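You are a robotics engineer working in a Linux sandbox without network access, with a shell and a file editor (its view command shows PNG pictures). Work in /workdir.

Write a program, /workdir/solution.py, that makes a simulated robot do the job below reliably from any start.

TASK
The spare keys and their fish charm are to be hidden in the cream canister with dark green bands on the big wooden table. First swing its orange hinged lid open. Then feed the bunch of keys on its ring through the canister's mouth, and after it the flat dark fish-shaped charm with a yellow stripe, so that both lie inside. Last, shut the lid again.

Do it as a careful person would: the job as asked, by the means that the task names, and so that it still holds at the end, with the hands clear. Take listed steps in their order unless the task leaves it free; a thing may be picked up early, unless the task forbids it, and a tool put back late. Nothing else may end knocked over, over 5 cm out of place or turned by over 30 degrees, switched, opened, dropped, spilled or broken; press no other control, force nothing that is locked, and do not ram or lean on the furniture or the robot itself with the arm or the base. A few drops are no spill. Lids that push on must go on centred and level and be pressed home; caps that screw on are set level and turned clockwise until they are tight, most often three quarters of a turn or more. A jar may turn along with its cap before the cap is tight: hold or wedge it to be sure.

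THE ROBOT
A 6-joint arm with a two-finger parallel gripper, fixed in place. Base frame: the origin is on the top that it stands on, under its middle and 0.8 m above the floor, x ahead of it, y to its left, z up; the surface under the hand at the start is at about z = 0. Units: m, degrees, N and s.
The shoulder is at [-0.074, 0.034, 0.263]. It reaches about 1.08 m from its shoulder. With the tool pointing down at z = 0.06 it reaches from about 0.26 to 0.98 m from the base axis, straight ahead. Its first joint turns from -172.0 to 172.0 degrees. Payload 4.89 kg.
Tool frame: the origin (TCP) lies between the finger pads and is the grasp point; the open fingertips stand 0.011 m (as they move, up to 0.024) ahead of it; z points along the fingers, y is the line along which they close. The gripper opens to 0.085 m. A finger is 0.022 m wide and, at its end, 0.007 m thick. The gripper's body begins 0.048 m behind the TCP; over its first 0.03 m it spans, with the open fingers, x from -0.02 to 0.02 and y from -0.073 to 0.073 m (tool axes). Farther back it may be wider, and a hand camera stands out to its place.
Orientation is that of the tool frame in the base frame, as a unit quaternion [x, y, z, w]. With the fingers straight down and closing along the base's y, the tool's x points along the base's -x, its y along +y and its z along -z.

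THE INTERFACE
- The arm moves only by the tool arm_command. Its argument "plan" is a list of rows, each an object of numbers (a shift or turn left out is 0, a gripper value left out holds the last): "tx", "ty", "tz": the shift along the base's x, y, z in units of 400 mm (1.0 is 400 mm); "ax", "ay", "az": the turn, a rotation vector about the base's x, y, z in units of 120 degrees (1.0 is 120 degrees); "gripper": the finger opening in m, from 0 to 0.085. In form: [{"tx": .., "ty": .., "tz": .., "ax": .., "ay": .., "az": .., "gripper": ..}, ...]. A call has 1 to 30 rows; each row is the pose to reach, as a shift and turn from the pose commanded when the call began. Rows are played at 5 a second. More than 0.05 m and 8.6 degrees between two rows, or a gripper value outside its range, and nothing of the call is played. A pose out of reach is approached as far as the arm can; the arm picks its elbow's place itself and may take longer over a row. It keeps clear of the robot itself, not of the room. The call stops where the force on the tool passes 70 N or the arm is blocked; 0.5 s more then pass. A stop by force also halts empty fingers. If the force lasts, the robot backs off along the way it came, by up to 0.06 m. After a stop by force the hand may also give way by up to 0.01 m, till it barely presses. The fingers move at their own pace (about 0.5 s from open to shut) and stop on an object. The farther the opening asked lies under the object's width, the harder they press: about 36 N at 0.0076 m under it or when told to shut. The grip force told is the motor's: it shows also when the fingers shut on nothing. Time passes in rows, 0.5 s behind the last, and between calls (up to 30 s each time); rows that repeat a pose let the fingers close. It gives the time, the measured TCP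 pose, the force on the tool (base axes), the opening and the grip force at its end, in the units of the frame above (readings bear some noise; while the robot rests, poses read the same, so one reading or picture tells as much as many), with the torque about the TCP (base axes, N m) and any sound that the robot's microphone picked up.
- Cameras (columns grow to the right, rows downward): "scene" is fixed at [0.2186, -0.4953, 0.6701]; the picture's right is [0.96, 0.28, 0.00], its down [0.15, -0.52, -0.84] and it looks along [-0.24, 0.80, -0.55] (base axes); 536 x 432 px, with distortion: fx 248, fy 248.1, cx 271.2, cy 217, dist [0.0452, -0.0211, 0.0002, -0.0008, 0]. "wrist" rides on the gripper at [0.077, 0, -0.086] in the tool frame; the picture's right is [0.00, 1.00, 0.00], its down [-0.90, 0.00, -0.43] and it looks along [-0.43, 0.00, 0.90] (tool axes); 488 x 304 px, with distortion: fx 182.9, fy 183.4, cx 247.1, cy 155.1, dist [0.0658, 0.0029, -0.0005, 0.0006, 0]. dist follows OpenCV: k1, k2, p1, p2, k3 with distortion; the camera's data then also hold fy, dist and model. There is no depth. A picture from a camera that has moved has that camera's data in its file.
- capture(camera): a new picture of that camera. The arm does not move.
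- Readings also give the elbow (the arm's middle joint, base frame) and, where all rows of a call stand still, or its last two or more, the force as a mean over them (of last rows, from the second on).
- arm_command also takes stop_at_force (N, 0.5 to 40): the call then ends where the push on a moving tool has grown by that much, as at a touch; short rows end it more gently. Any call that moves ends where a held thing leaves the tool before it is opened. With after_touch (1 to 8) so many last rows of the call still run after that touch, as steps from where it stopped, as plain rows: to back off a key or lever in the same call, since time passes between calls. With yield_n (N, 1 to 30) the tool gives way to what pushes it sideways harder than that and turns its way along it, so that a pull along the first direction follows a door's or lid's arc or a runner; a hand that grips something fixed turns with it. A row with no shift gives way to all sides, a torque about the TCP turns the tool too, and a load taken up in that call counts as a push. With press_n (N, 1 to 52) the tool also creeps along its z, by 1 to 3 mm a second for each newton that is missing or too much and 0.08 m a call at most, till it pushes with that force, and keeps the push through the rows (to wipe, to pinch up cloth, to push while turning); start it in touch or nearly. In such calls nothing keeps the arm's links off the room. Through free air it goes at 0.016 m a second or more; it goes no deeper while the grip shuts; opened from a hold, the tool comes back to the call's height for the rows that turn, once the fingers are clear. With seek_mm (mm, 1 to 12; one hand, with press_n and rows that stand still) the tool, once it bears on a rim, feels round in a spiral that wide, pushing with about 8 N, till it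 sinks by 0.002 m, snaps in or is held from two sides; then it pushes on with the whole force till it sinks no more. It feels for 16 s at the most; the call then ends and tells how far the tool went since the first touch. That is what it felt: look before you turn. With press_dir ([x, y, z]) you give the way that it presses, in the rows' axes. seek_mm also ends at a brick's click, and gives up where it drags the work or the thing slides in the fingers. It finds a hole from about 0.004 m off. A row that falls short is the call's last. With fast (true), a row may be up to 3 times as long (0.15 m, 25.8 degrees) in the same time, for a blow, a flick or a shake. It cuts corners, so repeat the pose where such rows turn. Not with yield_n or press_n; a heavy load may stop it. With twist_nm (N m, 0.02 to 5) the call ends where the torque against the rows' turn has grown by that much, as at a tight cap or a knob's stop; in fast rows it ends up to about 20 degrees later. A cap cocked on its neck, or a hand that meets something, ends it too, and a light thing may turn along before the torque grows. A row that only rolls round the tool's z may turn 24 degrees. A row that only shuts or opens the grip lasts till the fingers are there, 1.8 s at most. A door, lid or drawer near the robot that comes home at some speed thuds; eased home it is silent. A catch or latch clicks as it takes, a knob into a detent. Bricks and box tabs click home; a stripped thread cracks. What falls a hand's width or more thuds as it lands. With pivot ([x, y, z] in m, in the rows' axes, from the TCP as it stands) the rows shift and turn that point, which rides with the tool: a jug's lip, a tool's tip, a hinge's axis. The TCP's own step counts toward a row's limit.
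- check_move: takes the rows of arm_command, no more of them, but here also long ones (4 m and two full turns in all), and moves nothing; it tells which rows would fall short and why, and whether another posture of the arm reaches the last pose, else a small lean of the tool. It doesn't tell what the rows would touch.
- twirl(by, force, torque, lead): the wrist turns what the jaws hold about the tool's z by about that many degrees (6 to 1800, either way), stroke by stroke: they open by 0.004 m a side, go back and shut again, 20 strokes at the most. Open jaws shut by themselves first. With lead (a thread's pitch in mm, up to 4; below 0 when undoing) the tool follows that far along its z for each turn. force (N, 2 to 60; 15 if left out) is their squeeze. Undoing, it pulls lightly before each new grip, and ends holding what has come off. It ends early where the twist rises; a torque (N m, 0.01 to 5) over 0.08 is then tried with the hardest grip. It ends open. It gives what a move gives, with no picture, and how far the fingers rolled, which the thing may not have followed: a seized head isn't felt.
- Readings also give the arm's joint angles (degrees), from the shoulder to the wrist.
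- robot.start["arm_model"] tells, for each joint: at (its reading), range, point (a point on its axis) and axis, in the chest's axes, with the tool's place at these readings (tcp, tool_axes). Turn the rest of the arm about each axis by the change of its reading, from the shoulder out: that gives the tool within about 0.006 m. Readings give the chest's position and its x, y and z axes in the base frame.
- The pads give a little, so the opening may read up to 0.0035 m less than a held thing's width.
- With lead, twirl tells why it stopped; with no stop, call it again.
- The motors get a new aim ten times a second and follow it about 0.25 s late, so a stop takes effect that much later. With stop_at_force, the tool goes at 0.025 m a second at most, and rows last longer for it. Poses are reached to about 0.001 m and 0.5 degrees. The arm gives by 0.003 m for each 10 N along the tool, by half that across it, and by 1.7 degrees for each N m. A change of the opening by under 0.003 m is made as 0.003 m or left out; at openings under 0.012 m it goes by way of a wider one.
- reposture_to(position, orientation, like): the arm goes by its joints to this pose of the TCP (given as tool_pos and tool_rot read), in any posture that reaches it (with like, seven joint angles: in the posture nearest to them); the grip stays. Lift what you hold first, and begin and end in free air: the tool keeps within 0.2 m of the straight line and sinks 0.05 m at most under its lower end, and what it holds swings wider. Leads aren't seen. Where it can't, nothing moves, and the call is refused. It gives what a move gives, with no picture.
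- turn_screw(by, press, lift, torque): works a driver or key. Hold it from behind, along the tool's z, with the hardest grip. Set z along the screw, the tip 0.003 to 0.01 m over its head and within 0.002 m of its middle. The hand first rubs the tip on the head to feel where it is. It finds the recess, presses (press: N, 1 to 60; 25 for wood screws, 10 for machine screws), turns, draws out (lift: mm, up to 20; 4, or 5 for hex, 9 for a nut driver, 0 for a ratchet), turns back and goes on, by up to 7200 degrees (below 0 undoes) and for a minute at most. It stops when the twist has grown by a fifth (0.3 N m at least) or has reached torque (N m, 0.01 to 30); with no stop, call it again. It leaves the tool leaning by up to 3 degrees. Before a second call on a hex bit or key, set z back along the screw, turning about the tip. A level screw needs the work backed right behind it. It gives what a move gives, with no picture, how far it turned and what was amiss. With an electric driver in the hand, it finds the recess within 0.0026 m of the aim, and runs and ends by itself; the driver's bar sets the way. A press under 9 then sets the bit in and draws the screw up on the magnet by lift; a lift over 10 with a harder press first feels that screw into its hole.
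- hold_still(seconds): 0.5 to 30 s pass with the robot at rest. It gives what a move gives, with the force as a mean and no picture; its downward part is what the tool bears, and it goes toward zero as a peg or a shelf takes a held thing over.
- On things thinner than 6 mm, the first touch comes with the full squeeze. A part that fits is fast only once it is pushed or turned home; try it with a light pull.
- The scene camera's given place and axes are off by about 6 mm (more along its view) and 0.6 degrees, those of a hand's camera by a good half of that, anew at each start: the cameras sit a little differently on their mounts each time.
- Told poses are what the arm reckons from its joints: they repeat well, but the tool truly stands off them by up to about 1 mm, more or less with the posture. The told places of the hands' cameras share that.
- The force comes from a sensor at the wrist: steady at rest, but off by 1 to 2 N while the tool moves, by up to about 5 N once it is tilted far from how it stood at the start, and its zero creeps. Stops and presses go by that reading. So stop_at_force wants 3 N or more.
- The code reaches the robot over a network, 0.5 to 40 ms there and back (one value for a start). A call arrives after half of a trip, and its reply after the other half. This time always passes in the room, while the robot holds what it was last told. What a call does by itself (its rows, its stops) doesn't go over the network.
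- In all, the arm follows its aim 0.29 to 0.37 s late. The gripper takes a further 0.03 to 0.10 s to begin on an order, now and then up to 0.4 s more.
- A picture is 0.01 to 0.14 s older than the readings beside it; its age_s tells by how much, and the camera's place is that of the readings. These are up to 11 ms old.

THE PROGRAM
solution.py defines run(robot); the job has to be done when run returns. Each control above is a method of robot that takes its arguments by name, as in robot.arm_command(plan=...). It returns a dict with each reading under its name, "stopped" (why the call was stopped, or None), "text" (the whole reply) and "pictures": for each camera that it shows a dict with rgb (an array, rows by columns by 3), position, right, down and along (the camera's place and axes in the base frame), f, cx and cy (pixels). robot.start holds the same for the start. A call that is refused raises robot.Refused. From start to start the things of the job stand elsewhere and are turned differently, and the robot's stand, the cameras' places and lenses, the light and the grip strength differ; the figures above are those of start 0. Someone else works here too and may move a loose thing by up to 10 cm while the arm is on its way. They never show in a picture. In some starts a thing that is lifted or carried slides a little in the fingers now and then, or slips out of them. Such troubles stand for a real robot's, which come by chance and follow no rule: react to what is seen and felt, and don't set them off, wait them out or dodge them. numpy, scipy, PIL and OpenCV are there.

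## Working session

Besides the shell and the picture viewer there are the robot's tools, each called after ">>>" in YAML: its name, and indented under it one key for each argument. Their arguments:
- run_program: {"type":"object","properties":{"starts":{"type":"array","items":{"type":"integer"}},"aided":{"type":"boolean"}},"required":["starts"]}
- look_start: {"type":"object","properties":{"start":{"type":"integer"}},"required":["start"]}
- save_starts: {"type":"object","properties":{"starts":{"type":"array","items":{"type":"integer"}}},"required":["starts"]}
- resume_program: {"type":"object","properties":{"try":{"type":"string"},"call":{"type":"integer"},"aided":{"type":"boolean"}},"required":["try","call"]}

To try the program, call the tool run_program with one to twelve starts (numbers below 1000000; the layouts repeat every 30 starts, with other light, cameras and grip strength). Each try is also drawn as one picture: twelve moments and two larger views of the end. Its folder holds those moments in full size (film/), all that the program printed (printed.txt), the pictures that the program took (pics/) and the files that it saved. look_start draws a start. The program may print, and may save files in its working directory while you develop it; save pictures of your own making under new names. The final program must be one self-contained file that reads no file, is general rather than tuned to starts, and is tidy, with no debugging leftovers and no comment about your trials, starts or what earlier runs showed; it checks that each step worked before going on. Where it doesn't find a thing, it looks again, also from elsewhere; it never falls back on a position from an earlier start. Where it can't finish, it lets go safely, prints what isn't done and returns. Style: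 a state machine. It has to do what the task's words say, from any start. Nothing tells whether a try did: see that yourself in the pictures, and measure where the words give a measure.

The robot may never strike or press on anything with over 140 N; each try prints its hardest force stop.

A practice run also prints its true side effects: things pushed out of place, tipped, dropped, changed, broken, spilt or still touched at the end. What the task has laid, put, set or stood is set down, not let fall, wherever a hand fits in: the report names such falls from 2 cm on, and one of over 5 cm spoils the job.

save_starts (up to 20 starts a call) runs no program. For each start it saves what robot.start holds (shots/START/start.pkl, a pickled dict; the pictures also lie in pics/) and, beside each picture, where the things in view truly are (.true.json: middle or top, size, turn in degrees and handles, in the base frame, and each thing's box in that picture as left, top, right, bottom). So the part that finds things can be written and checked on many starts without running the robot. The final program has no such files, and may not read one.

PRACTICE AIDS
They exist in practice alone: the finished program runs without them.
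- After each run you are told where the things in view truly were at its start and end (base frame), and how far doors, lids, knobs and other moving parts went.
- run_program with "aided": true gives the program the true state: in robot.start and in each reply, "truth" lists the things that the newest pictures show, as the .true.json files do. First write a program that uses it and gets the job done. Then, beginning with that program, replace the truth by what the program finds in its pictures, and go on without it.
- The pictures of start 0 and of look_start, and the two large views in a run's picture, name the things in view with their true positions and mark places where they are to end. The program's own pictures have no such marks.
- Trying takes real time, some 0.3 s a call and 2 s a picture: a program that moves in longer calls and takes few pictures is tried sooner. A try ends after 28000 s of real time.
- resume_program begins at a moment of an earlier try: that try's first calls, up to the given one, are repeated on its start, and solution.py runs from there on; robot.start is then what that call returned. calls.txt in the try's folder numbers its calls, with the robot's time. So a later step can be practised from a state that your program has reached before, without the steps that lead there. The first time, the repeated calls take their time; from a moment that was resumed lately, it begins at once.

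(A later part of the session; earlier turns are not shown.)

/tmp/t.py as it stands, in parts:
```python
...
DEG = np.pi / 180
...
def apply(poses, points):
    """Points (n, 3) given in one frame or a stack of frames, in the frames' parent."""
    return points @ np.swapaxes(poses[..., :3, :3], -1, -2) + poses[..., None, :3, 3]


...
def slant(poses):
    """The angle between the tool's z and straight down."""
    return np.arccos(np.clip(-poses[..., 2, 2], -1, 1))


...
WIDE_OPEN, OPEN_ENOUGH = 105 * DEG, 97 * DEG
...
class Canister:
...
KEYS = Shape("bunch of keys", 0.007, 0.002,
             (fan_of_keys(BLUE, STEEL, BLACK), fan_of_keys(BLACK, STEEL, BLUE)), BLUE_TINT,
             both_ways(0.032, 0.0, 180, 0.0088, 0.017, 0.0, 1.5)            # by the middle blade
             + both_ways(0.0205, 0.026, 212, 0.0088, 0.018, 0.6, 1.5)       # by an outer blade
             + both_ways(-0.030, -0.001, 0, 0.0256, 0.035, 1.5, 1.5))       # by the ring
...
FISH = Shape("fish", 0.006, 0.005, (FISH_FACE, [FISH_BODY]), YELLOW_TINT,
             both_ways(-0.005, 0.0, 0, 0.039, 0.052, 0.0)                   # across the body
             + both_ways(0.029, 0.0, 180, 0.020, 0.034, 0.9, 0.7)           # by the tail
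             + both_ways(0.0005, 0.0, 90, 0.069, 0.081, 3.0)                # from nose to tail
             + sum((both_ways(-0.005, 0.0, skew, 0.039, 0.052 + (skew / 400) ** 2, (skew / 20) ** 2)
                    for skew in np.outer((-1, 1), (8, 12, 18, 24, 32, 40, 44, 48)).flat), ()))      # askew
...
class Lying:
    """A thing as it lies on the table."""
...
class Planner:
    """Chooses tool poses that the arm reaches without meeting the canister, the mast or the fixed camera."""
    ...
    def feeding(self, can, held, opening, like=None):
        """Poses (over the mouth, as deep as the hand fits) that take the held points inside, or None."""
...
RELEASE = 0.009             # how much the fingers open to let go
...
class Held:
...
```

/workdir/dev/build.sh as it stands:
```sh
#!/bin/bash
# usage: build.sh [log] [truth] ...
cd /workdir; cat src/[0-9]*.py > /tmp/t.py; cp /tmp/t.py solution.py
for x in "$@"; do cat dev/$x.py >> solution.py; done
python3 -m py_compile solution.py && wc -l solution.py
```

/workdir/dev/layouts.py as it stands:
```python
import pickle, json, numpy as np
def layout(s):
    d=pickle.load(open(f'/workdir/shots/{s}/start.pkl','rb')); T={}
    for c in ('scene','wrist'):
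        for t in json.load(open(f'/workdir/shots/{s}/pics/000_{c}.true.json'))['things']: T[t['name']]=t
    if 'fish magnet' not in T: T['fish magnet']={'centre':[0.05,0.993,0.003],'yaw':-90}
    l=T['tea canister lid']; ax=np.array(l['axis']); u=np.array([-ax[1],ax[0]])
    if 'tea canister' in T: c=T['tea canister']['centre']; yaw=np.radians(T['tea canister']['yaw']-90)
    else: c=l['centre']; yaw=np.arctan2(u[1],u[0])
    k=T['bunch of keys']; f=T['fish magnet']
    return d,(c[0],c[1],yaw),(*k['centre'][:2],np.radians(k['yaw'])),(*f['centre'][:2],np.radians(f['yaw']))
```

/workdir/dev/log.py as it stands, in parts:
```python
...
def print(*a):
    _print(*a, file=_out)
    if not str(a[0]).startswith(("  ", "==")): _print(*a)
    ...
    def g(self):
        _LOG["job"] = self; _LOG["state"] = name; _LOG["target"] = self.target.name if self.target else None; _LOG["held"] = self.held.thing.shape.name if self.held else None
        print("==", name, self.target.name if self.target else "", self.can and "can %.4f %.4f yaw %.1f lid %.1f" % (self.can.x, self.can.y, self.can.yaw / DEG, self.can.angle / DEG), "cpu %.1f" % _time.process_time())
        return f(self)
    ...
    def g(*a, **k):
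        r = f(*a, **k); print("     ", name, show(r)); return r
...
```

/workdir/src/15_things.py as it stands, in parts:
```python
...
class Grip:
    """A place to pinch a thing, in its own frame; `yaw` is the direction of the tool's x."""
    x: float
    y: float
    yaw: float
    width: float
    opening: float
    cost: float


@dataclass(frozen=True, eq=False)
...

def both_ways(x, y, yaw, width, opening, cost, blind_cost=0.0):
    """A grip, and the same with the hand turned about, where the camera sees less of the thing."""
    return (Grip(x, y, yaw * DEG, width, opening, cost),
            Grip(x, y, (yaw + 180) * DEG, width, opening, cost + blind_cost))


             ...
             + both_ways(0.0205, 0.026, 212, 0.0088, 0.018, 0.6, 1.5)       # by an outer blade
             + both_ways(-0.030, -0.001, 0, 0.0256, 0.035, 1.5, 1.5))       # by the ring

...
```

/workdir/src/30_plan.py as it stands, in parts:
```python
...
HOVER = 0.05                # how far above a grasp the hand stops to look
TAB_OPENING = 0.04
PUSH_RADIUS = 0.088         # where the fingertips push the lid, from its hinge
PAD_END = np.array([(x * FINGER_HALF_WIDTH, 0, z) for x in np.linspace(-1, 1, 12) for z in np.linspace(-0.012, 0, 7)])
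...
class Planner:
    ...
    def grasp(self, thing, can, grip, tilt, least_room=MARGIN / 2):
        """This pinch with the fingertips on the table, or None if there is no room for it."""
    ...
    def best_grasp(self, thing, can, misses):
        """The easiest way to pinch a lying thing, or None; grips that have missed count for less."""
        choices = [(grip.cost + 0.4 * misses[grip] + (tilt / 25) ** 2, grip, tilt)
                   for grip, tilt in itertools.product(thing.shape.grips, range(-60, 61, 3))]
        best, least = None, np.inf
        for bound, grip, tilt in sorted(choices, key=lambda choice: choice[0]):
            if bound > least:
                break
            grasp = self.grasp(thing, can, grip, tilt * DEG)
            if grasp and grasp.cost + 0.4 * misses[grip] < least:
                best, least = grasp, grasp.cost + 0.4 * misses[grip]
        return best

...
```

>>> run_program:
  starts: [61,70]
  aided: true

```text
start 61: the program ran to its end; ended at 219 s after 123 calls; force stops 0; side effects: none; picture: runs/028_start61/film.png
truly, at the start (base frame, m): tea canister lid middle [0.468, -0.526, 0.134], turned to -0.0 degrees (shut 0.0, open 110.0); bunch of keys middle [0.267, -0.448, 0.003], turned -4.0 degrees; tea canister middle [0.469, -0.525, 0.065], turned -57.0 degrees; fish magnet middle [0.596, -0.667, 0.003], turned 135.0 degrees
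truly, at the end (base frame, m): tea canister lid middle [0.468, -0.526, 0.134], turned to -0.0 degrees (shut 0.0, open 110.0); bunch of keys middle [0.329, -0.478, 0.003], turned -77.0 degrees; tea canister middle [0.469, -0.525, 0.065], turned -57.0 degrees; fish magnet middle [0.596, -0.667, 0.003], turned 135.0 degrees; cork middle [0.396, -0.354, 0.015], turned 135.0 degrees; walnut middle [0.495, -0.282, 0.016], turned 128.0 degrees; walnut middle [0.525, -0.313, 0.016], turned 78.0 degrees; walnut middle [0.527, -0.251, 0.015], turned -32.0 degrees; walnut middle [0.557, -0.282, 0.016], turned -55.0 degrees; pomegranate middle [0.395, -0.142, 0.034], turned -156.0 degrees; shelled walnut middle [0.636, -0.396, 0.006], turned 135.0 degrees; shelled walnut middle [0.662, -0.421, 0.006], turned 135.0 degrees; shelled walnut middle [0.662, -0.37, 0.006], turned 135.0 degrees; pomegranate middle [0.334, -0.08, 0.035], turned -85.0 degrees; pomegranate middle [0.459, -0.079, 0.034], turned -9.0 degrees; shelled walnut middle [0.712, -0.37, 0.006], turned 135.0 degrees
truly, parts that move: tea canister lid turns from 0 (shut) to 110 (open) degrees: -0 at the start, -0 to -0 on the way, -0 at the end
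MOVED call 11 t 29 find_thing bunch of keys [0.267, -0.448] -4.0 -> [0.316, -0.471] -11.0 tool [ 0.21 -0.45  0.12] [ 0.24 -0.45  0.08]
ring 0 21 FAIL the fingers missed the bunch of keys
MOVED call 28 t 58 find_thing bunch of keys [0.316, -0.471] -11.0 -> [0.319, -0.477] -26.0 tool [ 0.29 -0.47  0.03] [ 0.29 -0.47  0.03]
ring 0 30 HELD w 25.2 (array([ 4., -6., 50.]), -16, 4)
MOVED call 44 t 81 find_thing bunch of keys [0.319, -0.477] -26.0 -> [0.32, -0.481] -38.0 tool [ 0.29 -0.47  0.03] [ 0.29 -0.46  0.03]
ring 0 39 HELD w 25.6 (array([ 1., -5., 50.]), -13, 5)
ring 0 48 FAIL something holds the arm back
MOVED call 76 t 136 find_thing bunch of keys [0.319, -0.482] -38.0 -> [0.324, -0.481] -58.0 tool [ 0.3  -0.47  0.03] [ 0.3  -0.47  0.03]
MOVED call 77 t 137 find_thing bunch of keys [0.324, -0.481] -58.0 -> [0.334, -0.467] -59.0 tool [ 0.3  -0.47  0.03] [ 0.3  -0.47  0.03]
ring 180 -21 FAIL the fingers missed the bunch of keys
MOVED call 92 t 167 find_thing bunch of keys [0.333, -0.468] -59.0 -> [0.332, -0.473] -71.0 tool [ 0.32 -0.45  0.03] [ 0.32 -0.45  0.03]
ring 180 -33 HELD w 25.2 (array([-1., -6., 50.]), -13, 6)
ring25 0 12 no room
ring25 0 24 no room
ring 180 21 HELD w 26.0 (array([-1., -4., 50.]), -7, 0)
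ring30 0 0 no room

start 70: the program ran to its end; ended at 246 s after 144 calls; force stops 0; side effects: none; picture: runs/028_start70/film.png
truly, at the start (base frame, m): tea canister lid middle [0.547, 0.617, 0.134], turned to -0.0 degrees (shut 0.0, open 110.0); bunch of keys middle [0.515, 0.351, 0.003], turned -174.0 degrees; tea canister middle [0.548, 0.616, 0.065], turned -126.0 degrees; fish magnet middle [0.596, 0.526, 0.003], turned -135.0 degrees; pomegranate middle [0.009, 0.389, 0.034], turned 81.0 degrees; pomegranate middle [0.071, 0.324, 0.034], turned -66.0 degrees; walnut middle [0.181, 0.456, 0.015], turned 58.0 degrees
truly, at the end (base frame, m): tea canister lid middle [0.547, 0.617, 0.134], turned to -0.0 degrees (shut 0.0, open 110.0); bunch of keys middle [0.512, 0.394, 0.003], turned 144.0 degrees; tea canister middle [0.548, 0.616, 0.065], turned -126.0 degrees; fish magnet middle [0.596, 0.526, 0.003], turned -135.0 degrees; cork middle [0.283, 0.325, 0.015], turned -135.0 degrees; walnut middle [0.242, 0.455, 0.016], turned 168.0 degrees; walnut middle [0.212, 0.424, 0.016], turned -142.0 degrees; walnut middle [0.211, 0.487, 0.016], turned 35.0 degrees; walnut middle [0.181, 0.456, 0.015], turned 58.0 degrees; steel catch bowl middle [0.431, 0.728, 0.023], turned 149.0 degrees; brass pestle middle [0.202, 0.668, 0.075], turned -135.0 degrees; pomegranate middle [0.071, 0.324, 0.034], turned -66.0 degrees
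truly, parts that move: tea canister lid turns from 0 (shut) to 110 (open) degrees: -0 at the start, -0 to -0 on the way, -0 at the end
MOVED call 17 t 37 find_thing bunch of keys [0.51, 0.353] 158.0 -> [0.514, 0.35] 146.0 tool [0.53 0.36 0.03] [0.53 0.36 0.03]
ring 0 21 FAIL the fingers missed the bunch of keys
MOVED call 26 t 52 find_thing bunch of keys [0.514, 0.351] 146.0 -> [0.513, 0.358] 128.0 tool [0.53 0.34 0.03] [0.53 0.34 0.03]
ring 0 30 HELD w 24.8 (array([-0.,  9., 47.]), -21, 6)
MOVED call 41 t 72 find_thing bunch of keys [0.514, 0.359] 127.0 -> [0.515, 0.365] 113.0 tool [0.53 0.34 0.03] [0.53 0.34 0.03]
ring 0 39 HELD w 25.2 (array([ 1.,  6., 50.]), -16, 3)
MOVED call 56 t 95 find_thing bunch of keys [0.514, 0.366] 113.0 -> [0.516, 0.371] 102.0 tool [0.53 0.34 0.02] [0.53 0.34 0.03]
ring 0 48 HELD w 25.7 (array([ 4.,  5., 50.]), -13, 3)
MOVED call 72 t 123 find_thing bunch of keys [0.517, 0.372] 102.0 -> [0.513, 0.371] 82.0 tool [0.52 0.35 0.03] [0.52 0.35 0.03]
MOVED call 73 t 124 find_thing bunch of keys [0.513, 0.371] 82.0 -> [0.502, 0.367] 82.0 tool [0.52 0.35 0.03] [0.52 0.35 0.03]
ring 180 -21 FAIL the fingers missed the bunch of keys
MOVED call 83 t 144 find_thing bunch of keys [0.502, 0.368] 83.0 -> [0.507, 0.37] 66.0 tool [0.5  0.34 0.03] [0.5  0.34 0.03]
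ring 180 -33 HELD w 25.2 (array([ 6.,  2., 52.]), -18, 4)
MOVED call 99 t 170 find_thing bunch of keys [0.508, 0.37] 67.0 -> [0.481, 0.384] 124.0 tool [0.5  0.35 0.03] [0.5  0.35 0.03]
MOVED call 100 t 171 find_thing bunch of keys [0.481, 0.384] 124.0 -> [0.466, 0.391] 121.0 tool [0.5  0.35 0.03] [0.5  0.35 0.03]
ring25 0 12 FAIL the fingers missed the bunch of keys
MOVED call 109 t 186 find_thing bunch of keys [0.466, 0.392] 121.0 -> [0.469, 0.396] 106.0 tool [0.48 0.37 0.03] [0.48 0.37 0.03]
ring25 0 24 FAIL the bunch of keys slipped out of the fingers
MOVED call 124 t 215 find_thing bunch of keys [0.468, 0.404] 109.0 -> [0.47, 0.411] 96.0 tool [0.48 0.38 0.03] [0.48 0.38 0.03]
ring 180 21 HELD w 25.2 (array([ 3.,  6., 50.]), -15, 1)
MOVED call 141 t 242 find_thing bunch of keys [0.471, 0.411] 96.0 -> [0.475, 0.415] 81.0 tool [0.48 0.38 0.02] [0.47 0.38 0.03]
MOVED call 144 t 246 find_thing bunch of keys [0.491, 0.384] 145.0 -> [0.512, 0.394] 144.0 tool [0.47 0.38 0.1 ] [0.47 0.38 0.09]
ring30 0 0 FAIL the bunch of keys slipped out of the fingers
```

```bash
cd /workdir; grep -n -B8 -A3 "holds the arm" runs/028_start61/log.txt | cut -c1-520
```

```text
89-      grasp -0.0215 -0.001 0 tilt 48 cost 3.80
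90-    57 t97.5 rows 1  p [ 0.2917 -0.4619  0.0583] err [ 0.   0.5 -0.3] F [-1.5, 2.2, 0.6] op 0.0344  
91-    58 t99.0 rows 7 {'stop_at_force': 4.0} p [ 0.2916 -0.4619  0.0483] err [-0.1  0.5 15.7] F [-1.5, 1.9, 0.3] op 0.0344  
92-   SHORT t: 99.0 tool_pos: [0.2916, -0.4619, 0.0483] tool_rot: [0.866, -0.293, 0.384, 0.131] contact_force: [-1.5, 1.9, 0.3] torque: [-0.18, -0.18, -0.07] opening: 0.0344 gripper_force: 0.0 joint angles: [-97.5, 47.7, 0.0, 141.6, 218.3, 50.0, 130.6] elbow: [0.026, -0.313, 0.5489] out of reach, approached as far as the arm can: row 4 (row [-97.5, 47.7, 0.0, 141.6, 218.3, 50.0, 130.6]
93-    59 t101.1 rows 7  p [ 0.2914 -0.4618  0.0743] err [-0.3  0.6 15.7] F [-1.3, 2.2, -0.9] op 0.0344  
94-   SHORT t: 101.1 tool_pos: [0.2914, -0.4618, 0.0743] tool_rot: [0.866, -0.293, 0.384, 0.131] contact_force: [-1.3, 2.2, -0.9] torque: [-0.27, -0.25, -0.12] opening: 0.0344 gripper_force: 0.0 joint angles: [-97.5, 42.0, 0.0, 142.9, 213.8, 50.0, 130.6] elbow: [0.0302, -0.283, 0.579] joints allow a turn about the tool's z of: [40.0, -300.0 [-97.5, 42.0, 0.0, 142.9, 213.8, 50.0, 130.6]
95-    60 t102.0 rows 1  p [ 0.2916 -0.4623  0.0763] err [ 0.2 -0.5  0. ] F [-1.5, 2.0, -0.8] op 0.0344  
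96-    61 t103.3 rows 3  p [ 0.2915 -0.4621  0.126 ] err [ 0.1 -0.3 -0.3] F [-1.3, 2.1, 0.0] op 0.0344  
97:ring 0 48 FAIL something holds the arm back
98-    62 t104.8 rows 2  p [ 0.2914 -0.4627  0.1744] err [-0.  -0.9 -0.1] F [-1.5, 1.8, -0.6] op 0.0344  
99-    63 t109.0 rows 18 {'stop_at_force': 7.0} p [ 0.3254 -0.4905  0.144 ] err [ 0.4 -0.5 -0.2] F [-1.2, 0.4, 0.0] op 0.0344  
100-    64 t113.1 rows 17 {'stop_at_force': 7.0} p [ 0.3669 -0.4945  0.1728] err [ 0.3 -0.2  0.3] F [-0.6, -1.0, 0.2] op 0.0344  
```

```bash
cd /workdir; python3 - <<'E'
def sub(p, pairs):
    s=open(p).read()
    for a,b in pairs:
        assert s.count(a)==1,(p,a,s.count(a))
        s=s.replace(a,b)
    open(p,'w').write(s)
sub('src/15_things.py',[
('''    opening: float
    cost: float
''','''    opening: float
    cost: float
    least_tilt: float       # in degrees, where only a corner of the pads has room on the thing
'''),
('''def both_ways(x, y, yaw, width, opening, cost, blind_cost=0.0):''','''def both_ways(x, y, yaw, width, opening, cost, blind_cost=0.0, least_tilt=0.0):'''),
('''    return (Grip(x, y, yaw * DEG, width, opening, cost),
            Grip(x, y, (yaw + 180) * DEG, width, opening, cost + blind_cost))''','''    return (Grip(x, y, yaw * DEG, width, opening, cost, least_tilt),
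            Grip(x, y, (yaw + 180) * DEG, width, opening, cost + blind_cost, least_tilt))'''),
('''             + both_ways(-0.030, -0.001, 0, 0.0256, 0.035, 1.5, 1.5))       # by the ring''','''             + both_ways(-0.0215, -0.001, 0, 0.0256, 0.035, 2.5, 1.5, 33))  # by the ring'''),
])
sub('src/30_plan.py',[
('''        choices = [(grip.cost + 0.4 * misses[grip] + (tilt / 25) ** 2, grip, tilt)
                   for grip, tilt in itertools.product(thing.shape.grips, range(-60, 61, 3))]''','''        choices = [(grip.cost + MISS_COST * misses[grip] + (tilt / 25) ** 2, grip, tilt)
                   for grip in thing.shape.grips for tilt in range(-60, 61, 3) if abs(tilt) >= grip.least_tilt]'''),
('''            if grasp and grasp.cost + 0.4 * misses[grip] < least:
                best, least = grasp, grasp.cost + 0.4 * misses[grip]''','''            if grasp and grasp.cost + MISS_COST * misses[grip] < least:
                best, least = grasp, grasp.cost + MISS_COST * misses[grip]'''),
('''TAB_OPENING = 0.04
''','''MISS_COST = 0.8             # what a grip's cost grows by each time that it misses
TAB_OPENING = 0.04
'''),
])
E
dev/build.sh; sed -n 1,80p dev/sim3.py
```

```text
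1593 solution.py
# dry run of the whole motion plan (no perception) on nominal and displaced layouts
import sys,time; sys.path[:0]=['/workdir/dev','/tmp']
from t import *
from layouts import layout
from sim_moved import moved
from multiprocessing import Pool
def job(P,start,can,K,F):
    pose=start; out=[]; slow=[0]
    def travel(name,goal,c,op,held=None):
        nonlocal pose
        try:
            r=P.route(pose,goal,c,op,held); T=P.linkage.poses(r)
            w=P.could_meet(r,c,op,held)[1:]&(np.diff(T[:,2,3])<0.005); slow[0]+=(np.linalg.norm(np.diff(T[:,:3,3],axis=0),axis=1)*w).sum()/0.025
        except Setback: out.append('ROUTE '+name+' %.3f %.3f'%tuple(P.room(P.linkage.postures(np.array([pose,goal])),c,op,held)))
        pose=goal
    def pick(T,c):
        g=P.best_grasp(T,c,Counter())
        if g is None or g.cost>8: return None
        sp=T.pose[:3,3]; v=P.view(sp,0.22,c,pose,sp+circle(0.05,count=8),P.linkage.postures(g.pose)[ROLL])
        vis=in_sight(v,apply(T.pose,T.shape.outline),c)
        if vis<0.9: out.append('VIS %s %.1f'%(T.shape.name,vis))
        travel('view',v,c,0.0); travel('hover',shifted(g.pose,HOVER*UP),c,g.grip.opening); return g
    try:
        top=can.foot+LID_TOP*UP
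        for side in (1,-1): travel('measure',P.view(top,0.18,can,pose,top+circle(0.06,count=12),side*np.pi/2),can,WIDE)
        op=replace(can,angle=WIDE_OPEN)
        g=P.best_grasp(F,op,Counter())
        if g is None or g.cost>AWKWARD:
            g=pick(F,can)
            if g: travel('aside',shifted(pose,-0.1*heading(np.arctan2(F.y,F.x)-0.9)),can,0.039,Held(F,g.pose,0.039).points) if 0 else None
        b,sw,a=P.lid_lift(can,60*DEG); travel('tab',b,can,TAB_OPENING); pose=a
        c=replace(can,angle=60*DEG); path=P.lid_push(c,WIDE_OPEN); travel('push',path[0],c,0.0); pose=shifted(path[-1],0.03*heading(can.yaw)+0.01*UP)
        top=can.foot+RIM_HEIGHT*UP; pts=np.concatenate([top+circle(0.055,count=8),apply(op.lid_frame(),LID_POINTS[::12])])
        travel('check',P.view(top,0.24,op,pose,pts),op,0.0)
        for T in (K,F):
            g=pick(T,op)
            if g is None: continue
            h=Held(T,g.pose,g.grip.width)
            try: over,deep=P.feeding(op,h.points,h.width+RELEASE)
            except Setback: out.append('NOFEED %s %s %.0f'%(T.shape.name,g.grip,g.tilt/DEG)); continue
            travel('over',over,op,h.width,h.points); travel('inside',P.view(top,0.17,op,pose),op,h.width+RELEASE)
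        path=P.lid_push(op,6*DEG); travel('shut',path[0],op,0.0); pose=shifted(path[-1],0.02*UP)
        travel('last',P.view(top,0.18,replace(can,angle=6*DEG),pose,top+circle(0.055,count=8)),replace(can,angle=6*DEG),0.0)
    except Setback as e: out.append(str(e))
    return out,slow[0]
def one(s):
    rng=np.random.default_rng(s); d,c,k,f=layout(s); P=Planner(d); K,F=Lying(KEYS,*k),Lying(FISH,*f)
    for i,can in enumerate([Canister(*c)]+moved(s,c,k,f,int(sys.argv[1]),rng)):
        out,slow=job(P,P.lookout(np.arctan2(can.y,can.x)),can,K,F)
        if out or (i==0 and s%5==0): print(s,i,'slow %.0f'%slow,out,flush=True)
if __name__=='__main__': Pool(2).map(one,range(30),1)
```

```bash
cd /workdir; cat > /tmp/v.py <<'E'
import sys; sys.path[:0]=['/workdir/dev','/tmp']
from t import *
from layouts import layout
for s in (0,2,12,27):
    d,c,k,f=layout(s); P=Planner(d); op=Canister(*c,WIDE_OPEN)
    for shape,gi,tilts in ((KEYS,0,(0,-24,-42,42,57)),(KEYS,2,(0,-42,45)),(KEYS,4,(33,45,-33)),(KEYS,5,(-33,-45)),(FISH,0,(0,24,-24,45,-45)),(FISH,2,(0,33,-33)),(FISH,4,(0,))):
        o=''
        for tilt in tilts:
            grip=shape.grips[gi]
            for yaw in range(0,360,30):
                T=Lying(shape,*(np.array(c[:2])*0.8),yaw*DEG); g=P.grasp(T,Canister(2,2),grip,tilt*DEG)
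                if g: break
            h=Held(T,g.pose,grip.width); r=P.feeding(op,h.points,h.width+RELEASE)
            o+=' t%d:'%tilt+('NONE' if r is None else 'z%.0f r%.0f sl%.0f'%(1000*apply(r[1],h.points)[:,2].mean(),1000*np.linalg.norm(apply(r[1],h.points)[:,:2]-c[:2],axis=1).max(),slant(r[1])/DEG))
        print(s,shape.name[:4],gi,o)
E
python3 /tmp/v.py
```

```text
0 bunc 0  t0:z95 r40 sl10 t-24:z98 r42 sl40 t-42:z113 r40 sl10 t42:z92 r33 sl0 t57:z97 r32 sl0
0 bunc 2  t0:z90 r41 sl13 t-42:NONE t45:z91 r36 sl0
0 bunc 4  t33:z92 r35 sl0 t45:z94 r34 sl0 t-33:z105 r43 sl40Traceback (most recent call last):
  File "/tmp/v.py", line 13, in <module>
    h=Held(T,g.pose,grip.width); r=P.feeding(op,h.points,h.width+RELEASE)
             ^^^^^^
AttributeError: 'NoneType' object has no attribute 'pose'
```

```bash
cd /workdir; sed -i 's/^            h=Held(T,g.pose,grip.width); r=/            if g is None: continue\n            h=Held(T,g.pose,grip.width); r=/' /tmp/v.py; python3 /tmp/v.py
```

```text
0 bunc 0  t0:z95 r40 sl10 t-24:z98 r42 sl40 t-42:z113 r40 sl10 t42:z92 r33 sl0 t57:z97 r32 sl0
0 bunc 2  t0:z90 r41 sl13 t-42:NONE t45:z91 r36 sl0
0 bunc 4  t33:z92 r35 sl0 t45:z94 r34 sl0 t-33:z105 r43 sl40
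0 bunc 5  t-33:z88 r35 sl0
0 fish 0  t0:z99 r36 sl0 t24:z98 r33 sl0 t-24:z105 r37 sl0 t45:z98 r30 sl0
0 fish 2  t0:z91 r33 sl40 t33:z85 r33 sl0 t-33:z104 r42 sl40
0 fish 4  t0:NONE
2 bunc 0  t0:z90 r36 sl30 t-24:z98 r42 sl40 t-42:z113 r40 sl10 t42:z92 r33 sl0 t57:z97 r32 sl0
2 bunc 2  t0:z91 r41 sl16 t-42:z113 r42 sl14 t45:z91 r36 sl0
2 bunc 4  t33:z92 r35 sl0 t45:z94 r34 sl0 t-33:z105 r43 sl40
2 bunc 5  t-33:z88 r35 sl0
2 fish 0  t0:z99 r36 sl0 t24:z98 r33 sl0 t-24:z105 r37 sl0 t45:z98 r30 sl0
2 fish 2  t0:z91 r33 sl40 t33:z92 r26 sl20 t-33:z104 r42 sl40
2 fish 4  t0:NONE
12 bunc 0  t0:z91 r40 sl10 t-24:z100 r39 sl50 t-42:z113 r40 sl10 t42:z92 r33 sl0 t57:z97 r32 sl0
12 bunc 2  t0:z89 r41 sl19 t-42:z112 r42 sl15 t45:z91 r36 sl0
12 bunc 4  t33:z92 r35 sl0 t45:z94 r34 sl0 t-33:z105 r43 sl40
12 bunc 5  t-33:z88 r35 sl0
12 fish 0  t0:z99 r36 sl0 t24:z98 r33 sl0 t-24:z105 r37 sl0 t45:z98 r30 sl0
12 fish 2  t0:z95 r30 sl50 t33:z92 r26 sl20 t-33:z104 r42 sl40
12 fish 4  t0:NONE
27 bunc 0  t0:z90 r36 sl30 t-24:z98 r42 sl40 t-42:z113 r40 sl10 t42:z92 r33 sl0 t57:z97 r32 sl0
27 bunc 2  t0:z91 r41 sl15 t-42:z110 r43 sl19 t45:z91 r36 sl0
27 bunc 4  t33:z88 r36 sl1 t45:z94 r34 sl0 t-33:z105 r43 sl40
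27 bunc 5  t-33:z88 r35 sl0
27 fish 0  t0:z99 r36 sl0 t24:z98 r33 sl0 t-24:z105 r37 sl0 t45:z98 r30 sl0
27 fish 2  t0:z91 r33 sl40 t33:z85 r33 sl0 t-33:z104 r42 sl40
27 fish 4  t0:NONE
```

```bash
cd /workdir; dev/build.sh log
```

```text
1668 solution.py
```

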